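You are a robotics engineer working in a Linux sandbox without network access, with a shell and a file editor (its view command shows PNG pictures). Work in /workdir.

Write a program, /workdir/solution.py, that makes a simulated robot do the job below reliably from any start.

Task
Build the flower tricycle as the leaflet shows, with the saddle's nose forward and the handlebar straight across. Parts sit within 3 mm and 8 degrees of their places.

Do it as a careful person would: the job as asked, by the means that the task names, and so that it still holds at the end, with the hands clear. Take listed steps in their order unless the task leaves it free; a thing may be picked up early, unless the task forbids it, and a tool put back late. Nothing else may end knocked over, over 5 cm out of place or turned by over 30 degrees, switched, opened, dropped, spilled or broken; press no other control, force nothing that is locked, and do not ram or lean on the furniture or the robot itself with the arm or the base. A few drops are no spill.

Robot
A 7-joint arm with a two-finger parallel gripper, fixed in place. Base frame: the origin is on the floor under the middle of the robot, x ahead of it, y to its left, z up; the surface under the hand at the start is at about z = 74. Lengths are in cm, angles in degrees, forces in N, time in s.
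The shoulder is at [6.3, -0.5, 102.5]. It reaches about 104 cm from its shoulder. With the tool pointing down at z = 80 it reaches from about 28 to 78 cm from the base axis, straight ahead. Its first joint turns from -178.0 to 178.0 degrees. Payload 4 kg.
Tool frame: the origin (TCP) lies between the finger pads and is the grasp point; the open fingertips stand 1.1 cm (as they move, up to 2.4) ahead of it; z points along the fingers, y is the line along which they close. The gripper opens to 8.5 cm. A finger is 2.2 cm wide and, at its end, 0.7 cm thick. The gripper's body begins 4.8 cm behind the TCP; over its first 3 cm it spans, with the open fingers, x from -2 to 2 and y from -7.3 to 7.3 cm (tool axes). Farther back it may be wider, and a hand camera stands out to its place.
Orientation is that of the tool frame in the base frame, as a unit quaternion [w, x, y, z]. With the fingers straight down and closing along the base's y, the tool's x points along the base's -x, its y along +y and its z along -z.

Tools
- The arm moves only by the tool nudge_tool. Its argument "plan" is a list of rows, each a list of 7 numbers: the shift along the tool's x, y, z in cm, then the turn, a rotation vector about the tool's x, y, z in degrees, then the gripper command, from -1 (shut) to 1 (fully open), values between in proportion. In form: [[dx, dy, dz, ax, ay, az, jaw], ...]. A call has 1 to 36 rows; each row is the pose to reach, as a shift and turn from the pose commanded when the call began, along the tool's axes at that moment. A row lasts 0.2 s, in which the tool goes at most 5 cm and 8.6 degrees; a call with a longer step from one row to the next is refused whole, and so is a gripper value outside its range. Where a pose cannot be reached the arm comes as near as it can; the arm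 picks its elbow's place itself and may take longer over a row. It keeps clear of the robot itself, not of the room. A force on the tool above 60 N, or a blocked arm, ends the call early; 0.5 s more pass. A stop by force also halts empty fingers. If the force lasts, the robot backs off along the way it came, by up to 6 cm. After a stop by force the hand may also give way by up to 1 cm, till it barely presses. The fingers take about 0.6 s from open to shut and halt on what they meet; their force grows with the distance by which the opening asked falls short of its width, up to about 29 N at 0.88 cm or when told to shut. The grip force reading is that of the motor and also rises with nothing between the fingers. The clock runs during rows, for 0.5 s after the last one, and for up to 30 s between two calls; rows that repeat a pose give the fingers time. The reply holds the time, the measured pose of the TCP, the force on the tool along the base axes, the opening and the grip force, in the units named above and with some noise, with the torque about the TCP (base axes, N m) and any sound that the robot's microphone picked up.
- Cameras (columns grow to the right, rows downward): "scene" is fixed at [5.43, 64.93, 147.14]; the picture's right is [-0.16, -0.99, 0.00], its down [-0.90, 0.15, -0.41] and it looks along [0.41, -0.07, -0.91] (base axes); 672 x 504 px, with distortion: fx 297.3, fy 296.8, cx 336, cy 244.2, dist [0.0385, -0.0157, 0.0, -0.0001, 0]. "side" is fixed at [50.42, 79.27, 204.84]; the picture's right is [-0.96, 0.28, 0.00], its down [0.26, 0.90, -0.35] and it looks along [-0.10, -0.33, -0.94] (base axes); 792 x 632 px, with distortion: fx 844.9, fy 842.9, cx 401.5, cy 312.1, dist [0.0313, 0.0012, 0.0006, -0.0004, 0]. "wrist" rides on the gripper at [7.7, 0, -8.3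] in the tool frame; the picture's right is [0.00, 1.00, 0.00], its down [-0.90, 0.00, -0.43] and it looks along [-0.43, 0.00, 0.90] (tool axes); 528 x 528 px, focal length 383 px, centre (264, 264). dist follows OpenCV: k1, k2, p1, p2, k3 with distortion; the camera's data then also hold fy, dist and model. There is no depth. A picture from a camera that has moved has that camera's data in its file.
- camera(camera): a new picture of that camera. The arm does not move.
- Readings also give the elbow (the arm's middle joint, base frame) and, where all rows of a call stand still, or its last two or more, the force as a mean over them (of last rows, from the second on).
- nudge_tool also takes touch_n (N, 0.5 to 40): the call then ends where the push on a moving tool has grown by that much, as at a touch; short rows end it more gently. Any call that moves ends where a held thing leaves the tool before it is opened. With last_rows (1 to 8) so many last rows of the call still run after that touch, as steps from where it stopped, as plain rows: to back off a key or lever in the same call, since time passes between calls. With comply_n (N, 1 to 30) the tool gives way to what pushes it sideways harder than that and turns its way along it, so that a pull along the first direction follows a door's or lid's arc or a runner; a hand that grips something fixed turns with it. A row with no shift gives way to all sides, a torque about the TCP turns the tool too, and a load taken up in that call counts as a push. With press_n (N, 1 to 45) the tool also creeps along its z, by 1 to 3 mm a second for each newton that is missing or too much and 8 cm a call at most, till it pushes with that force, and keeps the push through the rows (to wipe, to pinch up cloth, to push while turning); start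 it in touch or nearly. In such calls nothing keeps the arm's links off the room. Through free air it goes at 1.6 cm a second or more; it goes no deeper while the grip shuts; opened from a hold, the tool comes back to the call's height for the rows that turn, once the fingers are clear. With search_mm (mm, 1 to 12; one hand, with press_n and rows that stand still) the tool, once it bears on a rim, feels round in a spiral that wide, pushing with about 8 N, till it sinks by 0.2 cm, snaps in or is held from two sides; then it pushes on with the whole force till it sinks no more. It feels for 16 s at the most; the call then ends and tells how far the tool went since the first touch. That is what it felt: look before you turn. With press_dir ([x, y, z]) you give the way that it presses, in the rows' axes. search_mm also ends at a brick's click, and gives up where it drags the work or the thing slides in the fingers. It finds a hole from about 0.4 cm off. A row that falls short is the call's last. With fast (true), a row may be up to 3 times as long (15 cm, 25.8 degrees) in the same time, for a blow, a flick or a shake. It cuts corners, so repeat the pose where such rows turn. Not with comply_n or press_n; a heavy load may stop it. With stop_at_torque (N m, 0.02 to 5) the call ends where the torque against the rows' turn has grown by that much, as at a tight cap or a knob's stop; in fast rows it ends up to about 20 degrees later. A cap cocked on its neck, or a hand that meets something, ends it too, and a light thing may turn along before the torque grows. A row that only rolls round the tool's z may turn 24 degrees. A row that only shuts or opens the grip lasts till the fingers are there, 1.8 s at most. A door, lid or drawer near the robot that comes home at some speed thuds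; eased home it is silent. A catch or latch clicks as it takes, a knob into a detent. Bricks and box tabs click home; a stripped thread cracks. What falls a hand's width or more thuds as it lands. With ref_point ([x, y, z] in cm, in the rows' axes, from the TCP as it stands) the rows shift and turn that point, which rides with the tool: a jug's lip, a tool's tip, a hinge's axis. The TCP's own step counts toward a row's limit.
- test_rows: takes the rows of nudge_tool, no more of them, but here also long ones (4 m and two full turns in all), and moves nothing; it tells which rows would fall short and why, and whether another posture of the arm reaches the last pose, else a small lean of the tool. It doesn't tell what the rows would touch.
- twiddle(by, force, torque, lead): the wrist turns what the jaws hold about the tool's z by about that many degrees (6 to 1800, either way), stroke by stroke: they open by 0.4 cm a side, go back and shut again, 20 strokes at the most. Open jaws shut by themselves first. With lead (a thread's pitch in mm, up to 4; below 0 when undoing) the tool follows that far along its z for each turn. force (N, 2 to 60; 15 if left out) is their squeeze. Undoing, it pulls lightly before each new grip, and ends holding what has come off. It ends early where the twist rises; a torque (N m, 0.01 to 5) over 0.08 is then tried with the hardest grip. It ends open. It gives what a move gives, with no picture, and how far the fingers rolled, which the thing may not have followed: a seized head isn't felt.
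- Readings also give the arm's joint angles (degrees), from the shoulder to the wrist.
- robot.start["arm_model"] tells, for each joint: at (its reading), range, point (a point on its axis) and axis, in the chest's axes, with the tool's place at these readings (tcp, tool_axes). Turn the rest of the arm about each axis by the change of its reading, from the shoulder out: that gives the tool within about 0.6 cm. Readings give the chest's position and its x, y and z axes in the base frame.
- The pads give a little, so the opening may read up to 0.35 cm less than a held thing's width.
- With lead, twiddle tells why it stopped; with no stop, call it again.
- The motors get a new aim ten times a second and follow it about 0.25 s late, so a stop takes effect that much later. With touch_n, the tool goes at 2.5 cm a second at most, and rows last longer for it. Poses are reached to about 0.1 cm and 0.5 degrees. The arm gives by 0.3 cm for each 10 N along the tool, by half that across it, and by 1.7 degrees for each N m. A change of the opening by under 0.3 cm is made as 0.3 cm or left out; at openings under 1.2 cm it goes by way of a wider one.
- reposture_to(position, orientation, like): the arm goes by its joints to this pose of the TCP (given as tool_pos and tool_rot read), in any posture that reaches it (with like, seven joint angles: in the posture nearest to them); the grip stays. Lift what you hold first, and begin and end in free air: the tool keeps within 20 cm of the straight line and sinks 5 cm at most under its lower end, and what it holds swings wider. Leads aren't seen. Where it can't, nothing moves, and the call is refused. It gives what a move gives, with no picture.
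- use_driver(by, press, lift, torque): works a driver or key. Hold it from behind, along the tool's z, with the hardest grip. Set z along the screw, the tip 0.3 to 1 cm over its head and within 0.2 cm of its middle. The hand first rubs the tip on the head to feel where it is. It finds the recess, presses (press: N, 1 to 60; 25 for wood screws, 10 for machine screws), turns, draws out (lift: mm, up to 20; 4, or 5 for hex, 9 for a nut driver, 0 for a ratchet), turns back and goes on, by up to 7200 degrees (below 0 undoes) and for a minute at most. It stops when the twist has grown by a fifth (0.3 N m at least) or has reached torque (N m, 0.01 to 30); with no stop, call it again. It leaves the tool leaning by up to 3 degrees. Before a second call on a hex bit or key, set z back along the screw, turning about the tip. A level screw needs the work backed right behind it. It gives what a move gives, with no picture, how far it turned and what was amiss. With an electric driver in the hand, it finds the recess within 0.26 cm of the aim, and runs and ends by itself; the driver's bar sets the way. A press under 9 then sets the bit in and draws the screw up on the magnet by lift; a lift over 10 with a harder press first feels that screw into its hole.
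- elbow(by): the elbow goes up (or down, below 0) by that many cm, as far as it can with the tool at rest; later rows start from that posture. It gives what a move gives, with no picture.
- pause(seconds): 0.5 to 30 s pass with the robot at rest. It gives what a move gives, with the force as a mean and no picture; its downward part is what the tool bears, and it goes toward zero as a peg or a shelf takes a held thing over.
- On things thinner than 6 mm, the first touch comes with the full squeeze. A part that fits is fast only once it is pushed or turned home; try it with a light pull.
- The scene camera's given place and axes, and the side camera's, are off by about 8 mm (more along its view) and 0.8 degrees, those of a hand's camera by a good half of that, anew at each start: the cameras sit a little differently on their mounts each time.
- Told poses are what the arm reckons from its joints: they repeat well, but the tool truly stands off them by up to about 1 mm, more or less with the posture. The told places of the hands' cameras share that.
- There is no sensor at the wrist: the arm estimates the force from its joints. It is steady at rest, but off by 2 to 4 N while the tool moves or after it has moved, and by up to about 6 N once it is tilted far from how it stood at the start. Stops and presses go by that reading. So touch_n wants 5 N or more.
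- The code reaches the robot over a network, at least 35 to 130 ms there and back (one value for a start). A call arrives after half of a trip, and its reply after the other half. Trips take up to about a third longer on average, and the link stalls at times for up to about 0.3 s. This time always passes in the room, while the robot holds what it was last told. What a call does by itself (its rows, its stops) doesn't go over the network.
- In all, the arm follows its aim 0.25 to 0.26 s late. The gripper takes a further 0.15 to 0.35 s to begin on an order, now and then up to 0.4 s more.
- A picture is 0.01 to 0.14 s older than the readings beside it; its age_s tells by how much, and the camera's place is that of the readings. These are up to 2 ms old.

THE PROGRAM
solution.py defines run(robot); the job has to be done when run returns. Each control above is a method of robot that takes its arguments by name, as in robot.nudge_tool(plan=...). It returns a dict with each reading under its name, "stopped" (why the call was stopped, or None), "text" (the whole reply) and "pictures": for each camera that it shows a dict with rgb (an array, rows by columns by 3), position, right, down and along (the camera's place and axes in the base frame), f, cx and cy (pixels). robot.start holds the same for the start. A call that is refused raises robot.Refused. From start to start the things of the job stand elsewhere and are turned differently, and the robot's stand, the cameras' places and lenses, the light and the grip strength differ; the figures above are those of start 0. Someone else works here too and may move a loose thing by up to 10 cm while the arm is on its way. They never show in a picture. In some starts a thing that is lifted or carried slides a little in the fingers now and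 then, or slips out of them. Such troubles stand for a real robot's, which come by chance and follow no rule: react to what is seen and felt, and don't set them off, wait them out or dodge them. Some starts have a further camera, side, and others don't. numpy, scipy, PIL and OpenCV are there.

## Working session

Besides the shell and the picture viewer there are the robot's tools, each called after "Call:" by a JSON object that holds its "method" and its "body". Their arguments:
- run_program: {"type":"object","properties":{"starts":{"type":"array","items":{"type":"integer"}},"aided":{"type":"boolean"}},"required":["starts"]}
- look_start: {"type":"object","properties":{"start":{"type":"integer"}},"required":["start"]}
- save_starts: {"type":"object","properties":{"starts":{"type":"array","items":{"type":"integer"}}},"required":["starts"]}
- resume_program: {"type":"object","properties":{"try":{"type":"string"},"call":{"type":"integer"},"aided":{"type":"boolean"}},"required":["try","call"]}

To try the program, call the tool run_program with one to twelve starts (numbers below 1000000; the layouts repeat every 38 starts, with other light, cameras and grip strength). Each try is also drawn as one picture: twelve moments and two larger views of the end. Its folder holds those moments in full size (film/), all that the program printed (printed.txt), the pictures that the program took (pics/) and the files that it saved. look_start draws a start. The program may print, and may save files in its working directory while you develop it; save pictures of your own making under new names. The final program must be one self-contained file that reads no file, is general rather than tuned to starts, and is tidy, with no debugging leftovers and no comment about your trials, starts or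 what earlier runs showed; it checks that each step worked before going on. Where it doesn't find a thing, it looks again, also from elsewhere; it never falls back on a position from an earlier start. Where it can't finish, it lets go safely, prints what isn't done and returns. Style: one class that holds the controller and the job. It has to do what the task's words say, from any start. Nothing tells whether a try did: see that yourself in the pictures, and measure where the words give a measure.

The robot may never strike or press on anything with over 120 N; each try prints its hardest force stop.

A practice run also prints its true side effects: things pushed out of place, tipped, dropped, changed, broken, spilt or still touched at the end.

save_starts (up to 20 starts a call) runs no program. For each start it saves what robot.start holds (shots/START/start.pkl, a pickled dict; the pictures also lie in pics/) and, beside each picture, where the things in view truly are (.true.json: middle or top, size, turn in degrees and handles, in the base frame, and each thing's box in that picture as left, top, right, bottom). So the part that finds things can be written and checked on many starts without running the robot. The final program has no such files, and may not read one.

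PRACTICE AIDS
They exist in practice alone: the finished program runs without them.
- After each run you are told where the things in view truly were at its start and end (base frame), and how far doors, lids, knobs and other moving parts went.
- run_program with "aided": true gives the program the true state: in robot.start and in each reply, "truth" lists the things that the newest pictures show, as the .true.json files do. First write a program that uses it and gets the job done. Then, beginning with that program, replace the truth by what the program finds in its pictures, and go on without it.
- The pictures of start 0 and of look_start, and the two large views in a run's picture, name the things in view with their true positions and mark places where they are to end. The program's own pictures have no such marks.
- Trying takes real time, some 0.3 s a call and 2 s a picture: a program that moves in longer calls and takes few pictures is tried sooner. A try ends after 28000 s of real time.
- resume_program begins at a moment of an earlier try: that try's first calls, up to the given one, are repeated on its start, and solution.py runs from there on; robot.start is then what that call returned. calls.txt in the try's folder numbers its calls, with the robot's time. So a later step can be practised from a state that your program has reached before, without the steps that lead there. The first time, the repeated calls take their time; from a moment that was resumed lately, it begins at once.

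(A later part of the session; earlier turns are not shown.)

```bash
cd /workdir; ls dev; wc -l dev/*.py solution.py; cat dev/job.py
```

```text
L
S
base.py
base2.py
boot.py
cal.py
cal_fing.py
cal_fing2.py
cal_frame.py
cal_holder.py
cal_parts.py
cal_strip.py
cal_strip2.py
e1.py
ed.py
geo.py
geo_old.py
job.py
kin.py
lab.py
label.py
label2.py
make.sh
models.py
mont.py
palette.py
plan.py
resume.py
t1.py
t10.py
t11.py
t12.py
t13.py
t14.py
t15.py
t2.py
t3.py
t4.py
t5.py
t6.py
t7.py
t8.py
t8b.py
t9.py
train.py
v.py
vision.py
wrap.py
wrap_r.py
z.py
    91 dev/base.py
    46 dev/base2.py
    13 dev/boot.py
    74 dev/cal.py
    18 dev/cal_fing.py
    43 dev/cal_fing2.py
    40 dev/cal_frame.py
    32 dev/cal_holder.py
    79 dev/cal_parts.py
    15 dev/cal_strip.py
    16 dev/cal_strip2.py
    17 dev/e1.py
    11 dev/ed.py
   216 dev/geo.py
   206 dev/geo_old.py
   906 dev/job.py
   118 dev/kin.py
    69 dev/lab.py
    37 dev/label.py
    14 dev/label2.py
   244 dev/models.py
    14 dev/mont.py
    25 dev/palette.py
   118 dev/plan.py
    11 dev/resume.py
     7 dev/t1.py
    14 dev/t10.py
    10 dev/t11.py
     8 dev/t12.py
     5 dev/t13.py
    12 dev/t14.py
    19 dev/t15.py
     9 dev/t2.py
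     7 dev/t3.py
     2 dev/t4.py
    31 dev/t5.py
    37 dev/t6.py
    17 dev/t7.py
    12 dev/t8.py
    14 dev/t8b.py
    10 dev/t9.py
    34 dev/train.py
     8 dev/v.py
   277 dev/vision.py
    76 dev/wrap.py
    75 dev/wrap_r.py
     9 dev/z.py
  1980 solution.py
  5146 total


# ---------------------------------------------------------------- the job

CAMERA_PLACE = (7.7, 0, -8.3)
OPEN, LET_GO = 8.5, 0.9  # the widest opening; how much the jaws open to let go
DETOUR, AWKWARD = 2.0, 11.0  # costs: of taking a part anew; of a plan that calls for a look at other ways
SLACK = 0.11  # how much closer to things the hand may come once it is under way than it was planned to
HEADROOM = 19.0  # over the table: above the finished tricycle
STOCK = {'leaflet': 1, 'frame': 1, 'block': 1, 'holder': 1, 'handlebar': 1, 'wheel': 3, 'rack': 1, 'axle': 1, 'rest': 1,
         'rose': 2, 'pin': 2, 'saddle': 1}
# How far a thing may be from where it is expected: three shifts and three turns.
RESTING, TUMBLED = (1, 1, 0.05, 0.7, 0.7, 15), (1, 1, 1, 12, 12, 15)
GRIPPED, SLIPPED = (0.06, 0.1, 0.06, 3, 2.5, 3), (0.5, 0.1, 0.5, 3, 10, 3)


class Stuck(Exception):
    """A step can't be done in the way that it was tried."""


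class TricycleBuilder:
    """Moves the arm, keeps a model of what is on the table, and builds the tricycle."""

    def __init__(self, robot):
        picture = robot.start['pictures']['wrist']
        self.robot, self.arm, self.kit, self.steps = robot, arm_of(robot.start), make_kit(), make_steps()
        self.parking = make_slot('head tube', None, HEAD, Z, -Z, 2.0)
        self.slots = [*self.steps, self.parking]
        self.note(robot.start)
        self.opening = OPEN
        self.mount = pose(CAMERA_PLACE, self.tool[:3, :3].T @ camera_pose(picture)[:3, :3])
        self.camera_offsets, self.correction = [], np.eye(4)
        self.table, self.table_outline = 74.0, None
        self.table_tone = np.median(table_tones(picture['rgb']), 0)
        self.things, self.held, self.spurned = [], None, []
        self.stand = np.vstack([circle(60) * radius + Z * z for radius, z in STAND])

    # ------------------------------------------------------------ moving

    def note(self, reply, aim=None):
        """Takes over the readings. The hand scatters a little about the pose commanded, which rows count from."""
        self.tool, self.width, self.joints = tool_of(reply), reply['width'], np.array(reply['joint angles'])
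        arrived = aim is not None and not reply['stopped'] and (np.array(gap(aim, self.tool)) < (0.35, 1.5)).all()
        self.aim = between(aim, self.tool, 0.2) if arrived else self.tool
        return reply['stopped']

    def move(self, *stops, pace=3.5, settle=1, **options):
        """Goes through the poses on straight lines, at pace cm a row; tells why it was stopped, if it was."""
        path, last = [], self.aim
        for stop in stops:
            distance, swing = gap(last, stop)
            count = max(1, math.ceil(distance / pace), math.ceil(swing / 7))
            path += [between(last, stop, k / count) for k in range(1, count + 1)]
            last = stop
        path += [last] * settle
        for first in range(0, len(path), 36):
            steps = [inverse(self.aim) @ T for T in path[first:first + 36]]
            rows = [[*map(float, (*step[:3, 3], *turn_of(step))), 2 * self.opening / OPEN - 1] for step in steps]
            stopped = self.note(self.robot.nudge_tool(plan=rows, **options), None if 'press_n' in options else self.aim @ steps[-1])
            if stopped:
                return stopped
        return None

    def glide(self, *stops, pace=3.5):
        """A move through free air, which has to arrive."""
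        stopped = self.move(*stops, pace=pace)
        self.check_held()
        distance, swing = gap(self.tool, stops[-1])
        if distance > 0.6 or swing > 3:
            raise Stuck(f'the hand did not get where it was sent ({stopped})')

    def set_jaws(self, opening):
        self.opening = min(opening, OPEN)
        self.move(self.aim, settle=2)

    def check_held(self):
        if self.held and self.width < self.held.width - 0.75:
            part, self.held = self.held, None
            part.pose, part.lost = self.tool @ part.grip, True
            raise Stuck(f'the {part.kind} left the fingers')

    def load_at(self, tool):
        """Points of what the hand holds."""
        return apply(tool @ self.held.grip, self.held.body.cloud[::3]) if self.held else np.zeros((0, 3))

    def raised(self, tool, hanging=0.0):
        """The pose, lifted till the hand and its load pass over everything but the leaflet."""
        lowest = min(height_of(tool, OPEN - SPARE), height_of(tool, 0.0) - hanging, self.load_at(tool)[:, 2].min(initial=np.inf))
        return self.in_reach(shifted(tool, Z * max(0, self.table + HEADROOM - lowest)))

    def in_reach(self, tool, spare=1.5):
        """The pose, moved on its level as far as the arm needs to hold it."""
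        wrist = tool[:3, 3] - self.arm.hand * tool[:3, 2] - self.arm.shoulder
        near, far = np.sqrt(np.maximum(np.square([29, self.arm.upper + self.arm.fore - spare]) - wrist[2] ** 2, 0))
        out = math.hypot(*wrist[:2])
        return shifted(tool, unit(wrist * [1, 1, 0]) * np.clip(np.clip(out, near, far) - out, -7, 7))

    def obstacles(self, *spared):
        clouds = [apply(t.pose, t.body.cloud) for t in self.things
                  if not (t.lost or t is self.held or any(t is other for other in spared))]
        return np.vstack([self.stand, *clouds])

    def is_clear(self, poses, margin, cloud):
        """Whether the hand and its load keep this far from the table and the cloud at each of the poses."""
        boxes, tree = hand_boxes(*[min(self.width, OPEN)] * 2), cKDTree(cloud)
        for T in poses:
            load = self.load_at(T)
            if (min(apply(T, corners_of(boxes))[:, 2].min(), load[:, 2].min(initial=np.inf)) < self.table + margin
                    or room_for(boxes, T, cloud).min() < margin
                    or tree.query(load, distance_upper_bound=margin + 0.2)[0].min(initial=np.inf) < np.inf):
                return False
        return True

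    def lines_clear(self, stops, margin):
        poses = [between(A, B, share) for A, B in zip(stops, stops[1:])
                 for share in np.linspace(0, 1, 2 + int(gap(A, B)[0] / 1.5))]
        return self.is_clear(poses, margin, self.obstacles())

    def swing_clear(self, first, last, cloud):
        """Whether the joints can turn evenly from one posture to the other."""
        shares = np.linspace(0, 1, 3 + int(np.abs(last - first).max() / 5))
        poses = [tool_at(self.arm, first + share * (last - first))[0] for share in shares]
        places = np.array([T[:3, 3] for T in poses])
        bulge = np.linalg.norm(places - places[0] - shares[:, None] * (places[-1] - places[0]), axis=1).max()
        sag = min(places[0, 2], places[-1, 2]) - places[:, 2].min()
        return bulge < 16 and sag < 3.5 and self.is_clear(poses[1:-1], 1.5, cloud)

    def swing_to(self, target, joints):
        x, y, z, w = Rotation.from_matrix(target[:3, :3]).as_quat().tolist()
        reply = self.robot.reposture_to(position=target[:3, 3].tolist(), orientation=[w, x, y, z], like=joints.tolist())
        stopped = self.note(reply, target)
        self.check_held()
        if gap(self.tool, target)[0] > 1.5:
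            raise Stuck(f'the arm stopped on its way ({stopped})')

    def rise(self):
        above = self.raised(self.aim)
        if above[2, 3] > self.tool[2, 3] + 0.5:
            self.move(above, settle=0)
            self.check_held()

    def travel(self, target, joints=None):
        """Takes the hand by the joints to a pose high over the table, by way of higher postures where needed."""
        if joints is None:
            posture = best_posture(self.arm, [target])
            if posture is None:
                raise Stuck('a pose is out of reach')
            joints = posture[1][0]
        self.rise()
        cloud = self.obstacles()
        for route in range(5):
            now = self.joints
            if gap(self.tool, target)[0] < 0.3 and np.abs(now - joints).max() < 5:
                return
            middle = (now + joints) / 2
            folded = [np.array([q[0], 15, q[2] / 2, 75, q[4] / 2, 75, q[6]]) for q in (now, middle, joints)]
            stops = [[], [middle], [middle - [0, 12, 0, 0, 0, 0, 0]], folded[1:2], folded][route]
            if route < 4 and not all(self.swing_clear(a, b, cloud) for a, b in zip([now, *stops], [*stops, joints])):
                continue
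            try:
                for stop in stops:
                    self.swing_to(tool_at(self.arm, stop)[0], stop)
                self.swing_to(target, joints)
                return
            except self.robot.Refused:
                continue
        raise Stuck('the arm found no way to a pose')

    # ------------------------------------------------------------ looking

    def snapshot(self):
        picture = self.robot.camera(camera='wrist')['pictures']['wrist']
        if not self.things:
            self.camera_offsets.append(picture['position'] - apply(self.tool, CAMERA_PLACE))
        return picture, self.width

    def view_from(self, picture, width):
        view = view_of(picture, self.table_tone)
        view.told = shifted(view.camera, -np.mean(self.camera_offsets, 0))
        view.camera, view.tool = view.told @ self.correction, view.told @ inverse(self.mount)
        fingers = finger_shape(min(width, OPEN))
        view.blockers, view.free = [(fingers, view.tool)], cover(view, [(fingers, view.tool)])
        around = [(body, inverse(view.tool) @ T) for body, T in view.blockers + self.others(None)]
        view.in_hand = altered(view, camera=self.mount @ self.correction, blockers=around)
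        if self.held:
            view.blockers = view.blockers + [(self.held.body, view.tool @ self.held.grip)]
            view.free = cover(view, view.blockers)
        return view

    def look(self):
        view = self.view_from(*self.snapshot())
        self.tool = view.tool
        return view

    def look_at(self, point, distance, yaw=0, lean=8):
        """Brings the camera over a point, leaning outward, with the point a little above the picture's middle."""
        outward = unit(point * [1, 1, 0])
        sight = unit(outward * math.tan(math.radians(lean)) - Z)
        camera = pose(point - distance * sight, axes_from(sight, turn(Z * (yaw - 90)) @ outward) @ turn(-6 * X))
        self.travel(self.raised(camera @ inverse(self.mount)))

    def sweep(self, radius, lean, shift=0):
        """Takes pictures from high up, turning to both sides till the table ends."""
        first, shots = bearing(self.tool[:3, 3]) + shift, []
        for sense in (1, -1):
            for k in range(int(sense < 0), 4):
                try:
                    self.look_at(heading(first + sense * 27 * k) * radius + Z * self.table, 56, lean=lean)
                except Stuck:
                    break
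                shots.append(self.snapshot())
                if len(table_tones(shots[-1][0]['rgb'][:, ::sense][:, :110])) < 400:
                    break
        return shots

    def measure_table(self, views):
        points = []
        for view in views:
            mask = cv2.morphologyEx(np.uint8(view.colours['table'] > 200), cv2.MORPH_OPEN, np.ones((21, 21)))
            points += [on_level(view, pixel, self.table)[:2]
                       for contour in cv2.findContours(mask, cv2.RETR_EXTERNAL, cv2.CHAIN_APPROX_SIMPLE)[0]
                       if cv2.contourArea(contour) > 4000 for pixel in cv2.convexHull(contour)[:, 0]]
        self.table_outline = cv2.convexHull(np.float32(points))

    def inside_table(self, point):
        return cv2.pointPolygonTest(self.table_outline, (float(point[0]), float(point[1])), True)

    def others(self, thing):
        return [(t.body, t.pose) for t in self.things if not (t is thing or t is self.held or t.lost)]

    def all_of(self, kind):
        return [thing for thing in self.things if thing.kind == kind]

    @property
    def frame(self):
        return self.all_of('frame')[0]

    def floors_at(self, point):
        """The heights of the level tops that a part near this point may lie on."""
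        tops = [(t, height) for kind, height in (('block', BLOCK_TOP), ('frame', BOARD)) for t in self.all_of(kind)]
        return [self.table] + [self.table + height for t, height in tops
                               if (np.abs(apply(inverse(t.pose), point)[:2]) < t.body.corners[:, :2].max(0)).all()]

    def judge(self, body, T, views, spread, others, reaches=(4, 3, 2)):
        """Fits a pose to the views, and rates it from 0 to 1 by its edges and by its colours in the last view."""
        found = fit(body, T, views, spread, reaches, others)
        found.share, found.colour = likeness(body, found.pose, views[-1], others)
        found.quality = found.colour * found.agreement * min(1, 0.2 + 1.2 * found.share)
        return found

    def search(self, thing, view, more_views=()):
        """The poses in which the view shows something like this thing, best first; more views tell the height."""
        body, others = thing.body, self.others(thing)
        lookalikes = [(b, T) for b, T in others if 'print' in b.keys or set(body.keys) & {p.colour for p in b.pieces}]
        scale = view.focal / (view.camera[2, 3] - self.table)
        reach = int(np.clip(body.radius * scale / 12, 3, 9))
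        seeds, found = [], []
        for patch in patches_of(view, body.keys, view.free * cover(view, lookalikes), scale):
            far = np.linalg.norm(on_level(view, patch.mean(0), self.table) - view.camera[:3, 3])
            size = len(patch) * (far / view.focal) ** 2 / body.key_area
            seeds += [pixel for count in range(1, STOCK[thing.kind] + 1) if 0.25 + 0.7 * (count - 1) < size / count < 5
< truncated lines 362-701 >
...est else limit, lying) or best
        return best

    def free_spot(self, part):
        """A place on the bare table, in easy reach, with room round it."""
        taken = cKDTree(self.obstacles(part)[:, :2])
        spots = [heading(way) * radius + Z * self.table for radius in range(44, 69, 4) for way in range(-90, 180, 4)]
        return max(spots, key=lambda p: min(taken.query(p[:2])[0], 2 * self.inside_table(p) - 10, 15)
                   - 0.15 * abs(np.linalg.norm(p[:2]) - 54) - 0.02 * np.linalg.norm(p - self.tool[:3, 3]))

    def aside_of(self, part):
        """The target for putting a part down so that it can be taken better for its slot."""
        slot = next(step for step in self.steps if step.kind == part.kind and not step.part)
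        spot, routes, body, goals, costs = self.free_spot(part), self.routes_to(slot), part.body, [], []
        for rest in body.rests:
            for yaw in range(0, 360, 60) if rest.handy else ():
                T = pose(spot, Z * (bearing(spot) + yaw)) @ rest.pose
                onward = self.best_plan([part], routes, AWKWARD, T)
                goals += [T @ same for same in body.alike]
                costs += [0.6 * onward.cost if onward else 2 * AWKWARD] * len(body.alike)
        return SimpleNamespace(slot=None, goals=np.array(goals), costs=DETOUR + np.array(costs), way=-Z, stroke=0.3, known={})

    def loose_parts(self, kinds):
        return [thing for thing in self.things if thing.body.is_part and thing.kind in kinds
                and not thing.lost and not any(step.part is thing for step in self.steps)]

    def choose(self, slot):
        """The best plan for a slot's part: straight to its seat, or first to where it can be taken better; or None."""
        parts = self.loose_parts([slot.kind])
        parts = [part for part in parts if part is self.held or part is self.parking.part] or parts
        best = self.best_plan(parts, self.routes_to(slot), 25.0)
        if best is None or best.cost > AWKWARD:
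            for part in parts:
                best = self.plan(part, self.aside_of(part), best.cost if best else 50.0) or best
        return best

    def clear_way(self, slot):
        """A plan to put aside a loose part that lies in the way of this slot's part, or None."""
        places = [part.pose[:3, 3] for part in self.loose_parts([slot.kind])]
        nearby = [(min(np.linalg.norm(other.pose[:3, 3] - place) for place in places), k, other)
                  for k, other in enumerate(self.loose_parts(STOCK)) if places and other.kind != slot.kind]
        for distance, _, other in sorted(nearby):
            if distance < 14 and (plan := self.plan(other, self.aside_of(other), 50.0)):
                return plan
        return None

    def nearer_places(self, frame):
        """If a seat lies at the end of the arm's reach, the free places nearer by to which the frame can slide."""
        mouths = np.array([apply(frame.pose, slot.seat[:3, 3] - slot.way * (slot.stroke + 0.35))
                           for slot in self.steps if slot.kind == 'wheel' and not slot.part] or [frame.pose[:3, 3]])
        wrists = mouths + Z * (self.arm.hand + 3.3) - self.arm.shoulder
        farthest = max(wrists, key=np.linalg.norm)
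        if np.linalg.norm(farthest) < self.arm.upper + self.arm.fore - 1.5:
            return None
        around = cKDTree(self.obstacles(frame, *[slot.part for slot in self.slots]))
        goals, costs = [], []
        for length, way in itertools.product((4.4, 3.0, 1.8), range(-45, 46, 15)):
            shift = -length * heading(bearing(farthest) + way)
            room = min(around.query(apply(frame.pose, frame.body.cloud) + shift * share)[0].min() for share in (0.5, 1))
            goals.append(shifted(frame.pose, shift))
            costs.append(2 * (4.4 + shift @ unit(farthest)) + 15 * max(0, 1 - room))
        return SimpleNamespace(slot=None, goals=np.array(goals), costs=np.array(costs), way=-Z, stroke=0, known={})

    # ------------------------------------------------------------ handling

    def come_to(self, stops):
        """Takes the hand to the first of the poses, in a posture in which it can go on to the others."""
        posture = best_posture(self.arm, stops)
        try:
            if posture is None:
                raise Stuck('a pose is out of reach')
            self.travel(stops[0], posture[1][0])
        except Stuck:
            self.spurned.append(stops[-1])
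            raise

    def close_in(self, plan):
        """Brings the open fingers round the part, picture by picture."""
        part, grasp, width, views = plan.part, plan.grasp, plan.width, []
        part.pose = plan.lying
        self.come_to(self.way_to_grasp(part.pose @ grasp))
        if self.width < OPEN - 0.5:
            self.set_jaws(OPEN)
        for near in (False, True):
            if near:
                self.opening = min(width + SPARE, OPEN)
                self.glide(self.way_to_grasp(part.pose @ grasp)[1])
            views.append(self.look())
            self.keep_track(views[-1], part)
            if not (self.slot_of(part) and self.locate_mounted(self.slot_of(part), views)):
                self.unmount(part)
                self.locate(part, views)
            distance, swing = gap(part.pose, plan.lying)
            if (distance > 3 or swing > 20 or height_of(part.pose @ grasp, width) < self.table
                    or self.crowding_at_grasp(part.body, part.pose, grasp, width, self.obstacles(part), SLACK) == np.inf):
                raise Stuck(f'the {part.kind} lies otherwise than planned for')
        _, near, tool = self.way_to_grasp(part.pose @ grasp)
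        if gap(self.tool, near)[0] > 0.3:
            self.glide(near)
        if self.move(tool, pace=0.5, touch_n=9) and gap(self.tool, tool)[0] > 0.3:
            self.spurned.append(tool)
            self.move(near)
            raise Stuck(f'the fingers met something on their way to the {part.kind}')

    def grip(self, plan):
        """Closes the fingers on the part where a last picture shows it."""
        part, grasp, width = plan.part, plan.grasp, plan.width
        self.close_in(plan)
        seen = self.judge(part.body, part.pose, [self.look()], (0.1, 0.1, 0.03, 1, 1, 2), self.others(part), (8, 5, 3, 2, 2))
        if seen.colour < 0.12:
            self.back_out(part, width)
            raise Stuck(f'the {part.kind} is no longer between the fingers')
        part.pose = seen.pose
        aside = (part.pose @ grasp - self.tool)[:3, 3] * [1, 1, 0]
        if np.linalg.norm(aside) > 0.25:
            self.move(shifted(self.aim, aside), pace=0.5)
        off = difference(part.body, inverse(self.tool) @ part.pose, inverse(grasp))
        self.set_jaws(max(width - 1, 0))
        if abs(self.width - width + 0.1) > 0.45:
            self.spurned.append(self.tool)
            self.back_out(part, width)
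            raise Stuck(f'the fingers did not close on the {part.kind}')
        part.first_grip = part.grip = shifted(turned(part.body, inverse(grasp), off[4] * Y), off[:3] * [1, 0, 1])
        self.held, part.width = part, width

    def back_out(self, part, width):
        self.set_jaws(width + SPARE)
        self.move(self.aim @ pose((0, 0, -5)))
        part.lost = not self.slot_of(part)

    def unmount(self, part):
        if self.slot_of(part):
            self.slot_of(part).part = None

    def take(self, plan):
        self.grip(plan)
        self.unmount(plan.part)
        self.glide(shifted(self.aim, 3 * Z), pace=0.8)
        self.rise()

    def let_go(self):
        """Opens the fingers a little and draws them back."""
        part = self.held
        self.set_jaws(part.width + LET_GO)
        self.held = None
        self.set_pose(part, self.tool @ part.grip)
        self.move(self.aim @ pose((0, 0, -5)), pace=1.2)

    def put_down(self, plan):
        part = self.held
        self.come_to(self.way_to_seat(plan.goal @ plan.grasp, plan.target))
        view = self.look()
        self.keep_track(view)
        self.measure_grip([view])
        _, before, mouth, tool = self.way_to_seat(plan.goal @ inverse(part.grip), plan.target)
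        if not self.lines_clear([self.tool, before], 0.5):
            raise Stuck('the free place was taken')
        self.glide(before, mouth)
        self.move(tool, pace=0.2, touch_n=7)
        self.let_go()

    def sight(self, plan, views):
        """Takes a picture, and gives the way to the seat for the frame and the grip as they now are."""
        part, slot, planned = self.held, plan.target.slot, plan.goal @ plan.grasp
        views.append(self.look())
        self.locate(self.frame, views, apply(self.frame.pose, slot.seat[:3, 3]))
        self.measure_grip(views)
        home = self.nearest_seat(slot, planned @ part.grip) @ inverse(part.grip)
        distance, swing = gap(home, planned)
        if distance > 3 or swing > 20:
            raise Stuck('the frame or the grip is not as planned for')
        return self.way_to_seat(home, self.seat_of(slot))

    def insert(self, plan):
        """Brings the held part to the mouth of its seat, picture by picture, and pushes it home."""
        part, slot, views = self.held, plan.target.slot, []
        self.come_to(self.way_to_seat(plan.goal @ plan.grasp, plan.target))
        for stop in (1, 2, 2):
            stops = self.sight(plan, views)
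            if stop == 1:
                self.keep_track(views[-1], self.frame)
            if (height_of(stops[-1], part.width) < self.table or
                    self.crowding_at_seat(stops[-1], part.width, self.seat_of(slot), self.obstacles(), SLACK) == np.inf):
                raise Stuck('the hand has no room at the seat')
            self.glide(stops[stop], pace=2.0)
        self.push_home(plan, stops[-1])

    def push_home(self, plan, home):
        """Pushes the held part in and lets go once a picture shows it home; else draws it out again.

        A level push can shove the frame along without being felt, so it is checked on the way."""
        part, slot = self.held, plan.target.slot
        way, slot.part = self.seat_of(slot).way, part
        level = bool(abs(way[2]) < 0.5)
        aside = turn(way * 137 * slot.misses) @ Z * 0.12 * (level and slot.misses > 1)

        def short():
            return float((home - self.tool)[:3, 3] @ way)

        try:
            for left, enough in [(slot.stroke - 1.7, 0)] * (level and short() > 3) + [(0, 0.2), (0, 0.45)]:
                self.move(shifted(home, way * ((0.05 if level else 0.25) - left) + aside * bool(left)), pace=0.3, touch_n=8)
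                if slot.misses and not level and short() > slot.stroke - 0.4 and self.width > part.width - 0.75:
                    self.move(self.aim, press_n=8, search_mm=3, press_dir=(way @ self.tool[:3, :3]).tolist())
                self.check_held()
                home = self.sight(plan, [])[-1]
                if short() > left + 0.6 or gap(shifted(self.tool, way * short()), home)[0] > 0.6:
                    break
                if short() < enough:
                    self.let_go()
                    self.inspect([slot], [self.look()])
                    return
            slot.misses += 1
            raise Stuck(f'the {part.kind} did not go in')
        except Stuck:
            if self.held:
                slot.part = None
                self.move(shifted(self.aim, -way * max(slot.stroke + 0.8 - short(), 0.5)), pace=0.8)
            raise

    def reseat(self, slot):
        """Takes hold of a part that doesn't sit right in its slot, and pushes it home again."""
        part, target = slot.part, self.seat_of(slot)
        target.goals = self.nearest_seat(slot, levelled(part.body, part.pose))[None]
        plan = self.plan(part, target, 25.0)
        if plan is None:
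            raise Stuck(f'there is no room to take the {part.kind} again')
        self.grip(plan)
        self.push_home(plan, self.sight(plan, [])[-1])

    def put_away(self):
        """Frees the hand of a part that can't be mounted."""
        with contextlib.suppress(Stuck):
            spot = self.free_spot(self.held)
            self.travel(self.raised(shifted(self.aim, (spot - self.aim[:3, 3]) * [1, 1, 0])))
        if self.held:
            self.move(shifted(self.aim, Z * (self.table - self.load_at(self.aim)[:, 2].min())), pace=0.5, touch_n=7)
            self.let_go()

    def draw_frame_closer(self):
        target = self.nearer_places(self.frame)
        plan = target and self.plan(self.frame, target, 15.0)
        if plan:
            self.grip(plan)
            self.move(shifted(self.tool, (plan.goal - plan.lying)[:3, 3]), pace=0.4)
            self.let_go()

    # ------------------------------------------------------------ the steps

    def advance(self, slot):
        """Does the next thing that brings the slot's part nearer to its seat."""
        self.recover([slot.kind, 'frame'])
        if slot.part:
            self.inspect([slot])
            if slot.part and not self.sits_right(slot):
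                self.reseat(slot)
            return
        if self.held and self.held.kind != slot.kind:
            self.put_away()
        if not self.held:
            self.draw_frame_closer()
        plan = self.choose(slot)
        if plan is None and not self.held:
            self.examine(self.loose_parts([slot.kind]))
            plan = self.choose(slot) or self.clear_way(slot)
        if plan and not self.held:
            self.take(plan)
            plan = self.plan(self.held, plan.target, 50.0) or self.plan(self.held, self.aside_of(self.held), 50.0)
        if plan is None:
            if self.held:
                self.put_away()
            self.spurned.clear()
            raise Stuck(f'no way was found to bring a {slot.kind}')
        if plan.target.slot:
            self.insert(plan)
        else:
            self.put_down(plan)

    def fill(self, slot):
        """Does one step of the leaflet; tells whether it worked."""
        for _ in range(12):
            if self.sits_right(slot):
                return True
            try:
                self.advance(slot)
            except Stuck as trouble:
                print(f'{slot.name}: {trouble}')
        return self.sits_right(slot)

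    def build(self):
        """Builds the tricycle, checks it, and says what isn't done."""
        try:
            self.survey()
            for _ in range(3):
                if not all(self.fill(slot) for slot in self.steps):
                    break
                self.inspect(self.steps)
                if all(self.sits_right(slot) for slot in self.steps):
                    break
        except (Stuck, self.robot.Refused) as trouble:
            print(f'Stopped: {trouble}')
        if self.held:
            self.put_away()
        self.rise()
        undone = [slot.name for slot in self.steps if not self.sits_right(slot)]
        print('Not done: ' + ', '.join(undone) if undone else 'The tricycle is built.')
```

```bash
cd /workdir; sed -n 238,420p dev/job.py
```

```text
    def floors_at(self, point):
        """The heights of the level tops that a part near this point may lie on."""
        tops = [(t, height) for kind, height in (('block', BLOCK_TOP), ('frame', BOARD)) for t in self.all_of(kind)]
        return [self.table] + [self.table + height for t, height in tops
                               if (np.abs(apply(inverse(t.pose), point)[:2]) < t.body.corners[:, :2].max(0)).all()]

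    def judge(self, body, T, views, spread, others, reaches=(4, 3, 2)):
        """Fits a pose to the views, and rates it from 0 to 1 by its edges and by its colours in the last view."""
        found = fit(body, T, views, spread, reaches, others)
        found.share, found.colour = likeness(body, found.pose, views[-1], others)
        found.quality = found.colour * found.agreement * min(1, 0.2 + 1.2 * found.share)
        return found

    def search(self, thing, view, more_views=()):
        """The poses in which the view shows something like this thing, best first; more views tell the height."""
        body, others = thing.body, self.others(thing)
        lookalikes = [(b, T) for b, T in others if 'print' in b.keys or set(body.keys) & {p.colour for p in b.pieces}]
        scale = view.focal / (view.camera[2, 3] - self.table)
        reach = int(np.clip(body.radius * scale / 12, 3, 9))
        seeds, found = [], []
        for patch in patches_of(view, body.keys, view.free * cover(view, lookalikes), scale):
            far = np.linalg.norm(on_level(view, patch.mean(0), self.table) - view.camera[:3, 3])
            size = len(patch) * (far / view.focal) ** 2 / body.key_area
            seeds += [pixel for count in range(1, STOCK[thing.kind] + 1) if 0.25 + 0.7 * (count - 1) < size / count < 5
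                      for pixel in middles_of(patch, count)]
        for pixel in seeds:
            place = on_level(view, pixel, self.table + 1.5)
            if self.inside_table(place) < (-25 if thing.kind == 'leaflet' else -3):
                continue
            views = [v for v in more_views if v is not view and inside(v, pixels_of(v, place), 0)][-2:] + [view]
            floors = self.floors_at(place) if body.is_part else [self.table]
            rivals = []
            for T, rest in match(body, floors, view, pixel, views, 6 if thing.kind == 'leaflet' else 2):
                rival = self.judge(body, T, views, RESTING, others, (reach, (reach + 2) // 2, 2))
                weight = evidence(body, rival.pose, views, np.zeros((1, 3)))[0] * (0.3 + rival.agreement)
                rivals.append((weight * (1.08 if rest is body.rests[0] else 1), len(rivals), rival))
            found += [max(rivals)[2]] if rivals else []
        places = [apply(T, b.middle) for b, T in others if b is body]
        found = [f for f in found if f.quality > 0.22 and (not body.is_part or self.inside_table(f.pose[:3, 3]) > 0.5)
                 and all(np.linalg.norm(apply(f.pose, body.middle) - p) > 0.6 * body.radius for p in places)]
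        return sorted(found, key=lambda f: -f.quality)

    def set_pose(self, thing, T):
        """Notes where a thing is; what is mounted on it goes along."""
        for slot in self.slots if thing.kind == 'frame' else ():
            if slot.part and slot.part is not self.held:
                slot.part.pose = T @ inverse(thing.pose) @ slot.part.pose
        thing.pose, thing.lost = T, False

    def find_lost(self, views, kinds=STOCK):
        """Looks in the views for each thing whose place isn't known."""
        for kind in kinds:
            lost = [thing for thing in self.all_of(kind) if thing.lost]
            found = [f for view in views if lost for f in self.search(lost[0], view, views)]
            found.sort(key=lambda f: -f.quality)
            for thing in lost:
                if found:
                    self.set_pose(thing, found[0].pose)
                    place = apply(thing.pose, thing.body.middle)
                    found = [f for f in found
                             if np.linalg.norm(apply(f.pose, thing.body.middle) - place) > 0.8 * thing.body.radius]

    def slot_of(self, thing):
        return next((slot for slot in self.slots if slot.part is thing), None)

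    def keep_track(self, view, *spared):
        """Checks that the loose things in view are still in their places, and finds those that were moved."""
        for thing in self.things:
            if thing.lost or thing is self.held or self.slot_of(thing) or any(thing is other for other in spared):
                continue
            others = self.others(thing)
            if likeness(thing.body, thing.pose, view, others)[0] < (0.25 if thing.kind == 'frame' else 0.6):
                continue
            here = self.judge(thing.body, thing.pose, [view], RESTING, others)
            if here.colour * here.agreement < 0.4:
                found = self.search(thing, view)
                if found and found[0].quality > here.quality + 0.1:
                    self.set_pose(thing, nearest_alike(thing.body, found[0].pose, thing.pose))
                elif here.colour < 0.25:
                    thing.lost = True
        self.find_lost([view])

    def calibrate(self):
        """Measures how the camera truly sits, from the frame seen from three sides and from the fingers."""
        frame, sightings, strips = self.frame, [], []
        for yaw, opening in ((0, 6.0), (-70, 4.5), (70, 3.2), (-35, 4.5), (35, 4.5), (0, 4.5)):
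            try:
                self.look_at(apply(frame.pose, frame.body.middle), 33, yaw, lean=-5)
            except Stuck:
                continue
            self.set_jaws(opening)
            view = self.look()
            strips += find_strips(view.in_hand, opening)
            found = self.search(frame, view)
            if not found:
                continue
            seen = fit(frame.body, found[0].pose, [view], (2, 2, 2, 2, 2, 2), (8, 5, 3, 2, 2))
            if seen.agreement > 0.5:
                self.set_pose(frame, seen.pose)
                sightings.append((view, seen))
            if len(sightings) >= 3 and strips and self.solve_mount(frame, sightings[-3:], strips):
                return
        raise Stuck('the camera could not be checked on the frame')

    def solve_mount(self, frame, sightings, strips):
        """Finds the camera's correction and the frame's pose, and so the table's height, that explain all views."""
        def unpack(x):
            return pose(x[:3], x[3:6]), pose(x[6:9], Z * x[9])

        def misfits(x):
            correction, T = unpack(x)
            rows = [x[:6] / 0.7, [(x[8] - self.table) / 0.3]]
            rows += [(apply(self.mount @ correction, seen) - known) / 0.04 for seen, known in strips]
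            for view, seen in sightings:
                off = difference(frame.body, view.camera @ inverse(view.told @ correction) @ T, seen.pose)
                rows.append(np.linalg.solve(np.linalg.cholesky(seen.covariance + np.eye(6) * 0.025 ** 2), off))
            return np.concatenate(rows)

        solved = least_squares(misfits, [0] * 6 + [*frame.pose[:3, 3], bearing(frame.pose[:3, 0])])
        if solved.cost > 25:
            return False
        self.correction, frame.pose = unpack(solved.x)
        self.table = frame.pose[2, 3]
        return True

    def survey(self):
        """Finds the table and everything on it, and checks the camera."""
        shots = self.sweep(66, 16)
        self.table_tone = np.median(np.concatenate([table_tones(picture['rgb']) for picture, _ in shots]), 0)
        self.things = [SimpleNamespace(kind=kind, body=self.kit[kind], pose=None, lost=True)
                       for kind, count in STOCK.items() for _ in range(count)]
        views = [self.view_from(*shot) for shot in shots]
        self.measure_table(views)
        self.find_lost(views, ['leaflet', 'frame'])
        self.recover(['leaflet', 'frame'])
        self.calibrate()
        self.all_of('leaflet')[0].lost = True
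        self.find_lost([self.view_from(*shot) for shot in shots])
        self.recover()

    def recover(self, kinds=STOCK):
        """Looks again for what is missing: where it was last, then all over the table from other places."""
        def missing():
            return [thing for thing in self.things if thing.lost and thing.kind in kinds]
        if missing() and not self.held:
            self.set_jaws(OPEN)
        for thing in missing():
            if thing.lost and thing.pose is not None:
                place = thing.pose[:3, 3] * [1, 1, 0]
                self.look_at(place + Z * self.table, 45, lean=max(8, np.linalg.norm(place) - 58))
                self.keep_track(self.look())
        for radius, lean, shift in ((76, 22, 13), (50, 8, -7)):
            if missing():
                self.find_lost([self.view_from(*shot) for shot in self.sweep(radius, lean, shift)], kinds)

    def settled(self, body, T):
        """The pose in the nearest rest, if it is about one."""
        for rest in body.rests:
            for floor in self.floors_at(T[:3, 3]):
                up = T[:3, :3] @ rest.up
                if body.round and abs(rest.up[2]) < 0.99:
                    up = T[:3, :3] @ [*np.hypot(*rest.up[:2]) * unit(T[2, :2]), rest.up[2]]
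                level = turned(body, T, unit(np.cross(up, Z)) * angle(up, Z))
                drop = level[2, 3] - floor - rest.pose[2, 3]
                if angle(up, Z) < 6 and abs(drop) < 0.3:
                    return shifted(level, -drop * Z)
        return None

    def locate(self, thing, views, focus=None):
        """Measures a loose thing in the newest view, helped by the older ones that agree with it."""
        body, others = thing.body, self.others(thing)
        start = self.settled(body, thing.pose)
        found = self.judge(body, thing.pose if start is None else start, views[-1:], RESTING, others, (8, 5, 3, 2, 2))
        if found.share < 0.03:
            return
        if body.is_part or found.colour * found.agreement < 0.4:
            rivals = [f for f in self.search(thing, views[-1], views) if gap(f.pose, thing.pose)[0] < 14]
            rival = max(rivals, key=lambda f: f.quality - gap(f.pose, thing.pose)[0] / 50, default=found)
            found = rival if rival.quality > found.quality + 0.03 else found
        if found.colour * found.agreement < 0.2:
            thing.lost = True
            raise Stuck(f'the {thing.kind} is not where it was')
        start = self.settled(body, found.pose)
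```

```bash
cd /workdir; sed -n 420,585p dev/job.py
```

```text
        start = self.settled(body, found.pose)
        fits = [fit(body, found.pose, views[k:], RESTING, (4, 3, 2, 2), others, focus, start) for k in range(len(views))]
        if body.is_part and len(views) > 1:
            free = fit(body, found.pose, views, TUMBLED, (6, 4, 3, 2, 2), others)
            if free.agreement > 1.35 * fits[0].agreement and self.settled(body, free.pose) is None:
                fits[0] = free
        self.set_pose(thing, nearest_alike(body, best_agreeing(body, fits, views[-1], others).pose, thing.pose))

    def locate_mounted(self, slot, views):
        """Measures a part in its slot, in which it can slide and spin; tells whether any view shows it there."""
        part, others = slot.part, self.others(slot.part)
        way, axis = self.frame.pose[:3, :3] @ slot.way, part.pose[:3, 2]
        spread = np.diag(np.square([0.08] * 3 + [3] * 3))
        spread[:3, :3] += np.outer(way, way) * 0.5 ** 2
        spread[3:, 3:] += np.outer(axis, axis) * 8 ** 2
        seat = self.nearest_seat(slot, part.pose)
        expected = shifted(seat, way * min(0, (part.pose - seat)[:3, 3] @ way))
        fits = [fit(part.body, T, views, spread, (8, 5, 3, 2, 2), others, expected=expected) for T in (expected, part.pose)]
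        found = max(fits, key=lambda f: f.agreement)
        sights = [likeness(part.body, found.pose, view, others) for view in views]
        if found.agreement < 0.2 or not any(share > 0.1 and colour > 0.25 for share, colour in sights):
            return False
        part.pose = found.pose
        return True

    def inspect(self, slots, views=()):
        """Measures the frame and these slots' parts, looking from more sides while one of them isn't seen."""
        views, unseen = list(views), slots
        for yaw in [None] * bool(views) + [-60, 60, 0, 150]:
            if yaw is not None:
                try:
                    self.look_at(apply(self.frame.pose, np.mean([s.seat[:3, 3] for s in unseen], 0)), 30, yaw, lean=-5)
                except Stuck:
                    continue
                views.append(self.look())
            self.locate(self.frame, views)
            if len(slots) == 1 or len(views) > 1:
                unseen = [slot for slot in unseen if not self.locate_mounted(slot, views)]
            if not unseen:
                return
        for slot in unseen:
            print(f'The {slot.name} is not in its place')
            slot.part.lost, slot.part = True, None

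    def examine(self, parts):
        """Takes a closer look at loose parts, and at what lies round them."""
        for part in parts:
            views, place = [], part.pose[:3, 3]
            for yaw in (-30, 30):
                self.look_at(place, 32, yaw, lean=max(0, np.linalg.norm(place[:2]) - 62))
                views.append(self.look())
                self.keep_track(views[-1], part)
                self.locate(part, views)

    def sits_right(self, slot):
        if not slot.part:
            return False
        distance, swing = gap(slot.part.pose, self.nearest_seat(slot, slot.part.pose))
        return distance < 0.25 and swing < 5.5

    def measure_grip(self, views):
        """Measures how the held part sits in the fingers; it may have slid or turned between the pads."""
        part = self.held
        body, seen = part.body, [view.in_hand for view in views]
        if body.soft:
            body = squeezed(body, part.grip[1, :3], min(1, self.width / part.width))
        firm = fit(body, part.grip, seen[-1:], GRIPPED, (5, 3, 2, 2), expected=part.first_grip)
        starts = part.grip, climb(body, part.grip, seen[-1:], 0.35, 10, (Z, X))[1]
        loose = max([fit(body, T, seen[-1:], SLIPPED, (8, 5, 3, 2, 2), expected=part.grip) for T in starts],
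                    key=lambda f: f.support * f.agreement)
        if loose.support > 1.15 * firm.support + 3 and loose.agreement > 1.1 * firm.agreement:
            part.first_grip, firm = loose.pose, loose
        part.grip = best_agreeing(body, [fit(body, firm.pose, seen[k:], GRIPPED, (3, 2, 2), expected=part.first_grip)
                                         for k in range(len(seen))], seen[-1]).pose

    # ------------------------------------------------------------ planning

    def lookout(self, tool, point, hanging=0.0):
        """The pose, raised, and turned about the closing axis till the camera has the point well in view."""
        for _ in range(2):
            _, down, along = apply(inverse(self.raised(tool, hanging) @ self.mount), point)
            off = math.degrees(math.atan2(down, along))
            tool = tool @ pose(rotation=Y * (np.clip(off, -15, 12) - off))
        return self.raised(tool, hanging)

    def way_to_grasp(self, tool):
        """The poses on the way to a grasp: high up and to one side, close by, and there."""
        side = -4 if tool[:3, 1] @ tool[:3, 3] > 0 else 4
        return [self.lookout(tool @ pose((0, side, -4)), tool[:3, 3]), tool @ pose((0, 0, -5)), tool]

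    def way_to_seat(self, tool, target):
        """The poses on the way to a seat: high up, close by, at its mouth, and home."""
        mouth = shifted(tool, -target.way * (target.stroke + 0.35))
        before = self.in_reach(shifted(mouth, 3 * Z - 2 * target.way), 0.7)
        return [self.lookout(before, tool[:3, 3] - 2 * Z, 4), before, mouth, tool]

    def crowding_at_grasp(self, body, T, grasp, width, cloud, slack=0.0):
        wide, tool = min(width + SPARE, OPEN), T @ grasp
        if (room_for(swept(hand_boxes(wide, wide), -5 * Z), grasp, body.cloud).min() < 0.2
                or room_for(hand_boxes(width + 0.3, wide), grasp, body.cloud).min() < 0.03):
            return np.inf
        high, near, _ = self.way_to_grasp(tool)
        return crowding(cloud, [(swept(hand_boxes(width, wide), -5 * Z), tool),
                                *[(hand_boxes(width, width), shifted(tool, Z * lift)) for lift in (3, 8, 15)],
                                *[(hand_boxes(wide, OPEN), between(near, high, share)) for share in (0.5, 1)]], slack)

    def crowding_at_seat(self, tool, width, target, cloud, slack):
        cost = crowding(cloud, [(swept(hand_boxes(width, min(width + LET_GO, OPEN)), -5 * Z), tool)], slack)
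        if cost == np.inf:
            return cost
        high, before, mouth, _ = self.way_to_seat(tool, target)
        places = [(tool + mouth) / 2, mouth, (mouth + before) / 2, *[between(before, high, k / 3) for k in range(4)]]
        mounted = [(s.part.body, s.part.pose) for s in self.steps if s.part and s is not target.slot]
        sight = SimpleNamespace(camera=mouth @ self.mount, blockers=mounted)
        unseen = not unblocked(sight, target.goals[:1, :3, 3] - 0.35 * target.way, [], 0)[0]
        return max(cost, crowding(cloud, [(hand_boxes(width, width), T) for T in places], slack)) + 2 * unseen

    def posture_cost(self, stops):
        posture = best_posture(self.arm, stops)
        spurned = sum(distance < 4 and swing < 25 for distance, swing in (gap(stops[-1], T) for T in self.spurned))
        return np.inf if posture is None else posture[0] + 5 * spurned

    def plan(self, part, target, limit, lying=None):
        """The cheapest grasp and goal with which the part gets to the target, or None if all cost over the limit.

        With lying, the plan is for the part as it would be at that pose."""
        body, cloud, held = part.body, self.obstacles(part), part is self.held and lying is None
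        T = levelled(body, part.pose if lying is None else lying)
        known, best = {}, None

        def once(memory, key, compute, *arguments):
            if key not in memory:
                memory[key] = compute(*arguments)
            return memory[key]

        def picking(grasp, width):
            yield once(known, key_of(grasp[:3, :3]), lambda: self.posture_cost(self.way_to_grasp(T @ grasp)))
            yield self.crowding_at_grasp(body, T, grasp, width, cloud)

        def placing(tool, width):
            yield once(target.known, (width, held, key_of(tool)), self.crowding_at_seat, tool, width, target, cloud, SLACK * held)
            yield once(target.known, key_of(tool[:3, :3]), lambda: self.posture_cost(self.way_to_seat(tool, target)))

        pinches = body.is_part and not target.slot
        for cost, grasp, width in [(0, inverse(part.grip), part.width)] if held else grasps_of(body, T, self.table, pinches):
            if cost > limit:
                break
            tools = target.goals @ grasp
            tilts = target.costs + tilt_cost(tools, width, self.table) * (4 if target.slot in self.steps[2:4] else 1)
            if not held:
                cost = add_up(cost, picking(grasp, width), limit - tilts.min())
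            for k in tilts.argsort():
                total = add_up(cost + tilts[k], placing(tools[k], width), limit)
                if total < limit:
                    best = SimpleNamespace(cost=total, part=part, lying=T, grasp=grasp, width=width, target=target,
                                           goal=target.goals[k])
                    limit = total - 0.1
        return best

    def seat_of(self, slot):
        """The target for a slot's part, where the frame now is."""
        parks = slot is self.parking
        goals = self.frame.pose @ slot.seat @ np.array(SPINS if parks else self.kit[slot.kind].alike)
        return SimpleNamespace(slot=slot, goals=goals, costs=DETOUR * parks, way=self.frame.pose[:3, :3] @ slot.way,
                               stroke=slot.stroke, known={})
```

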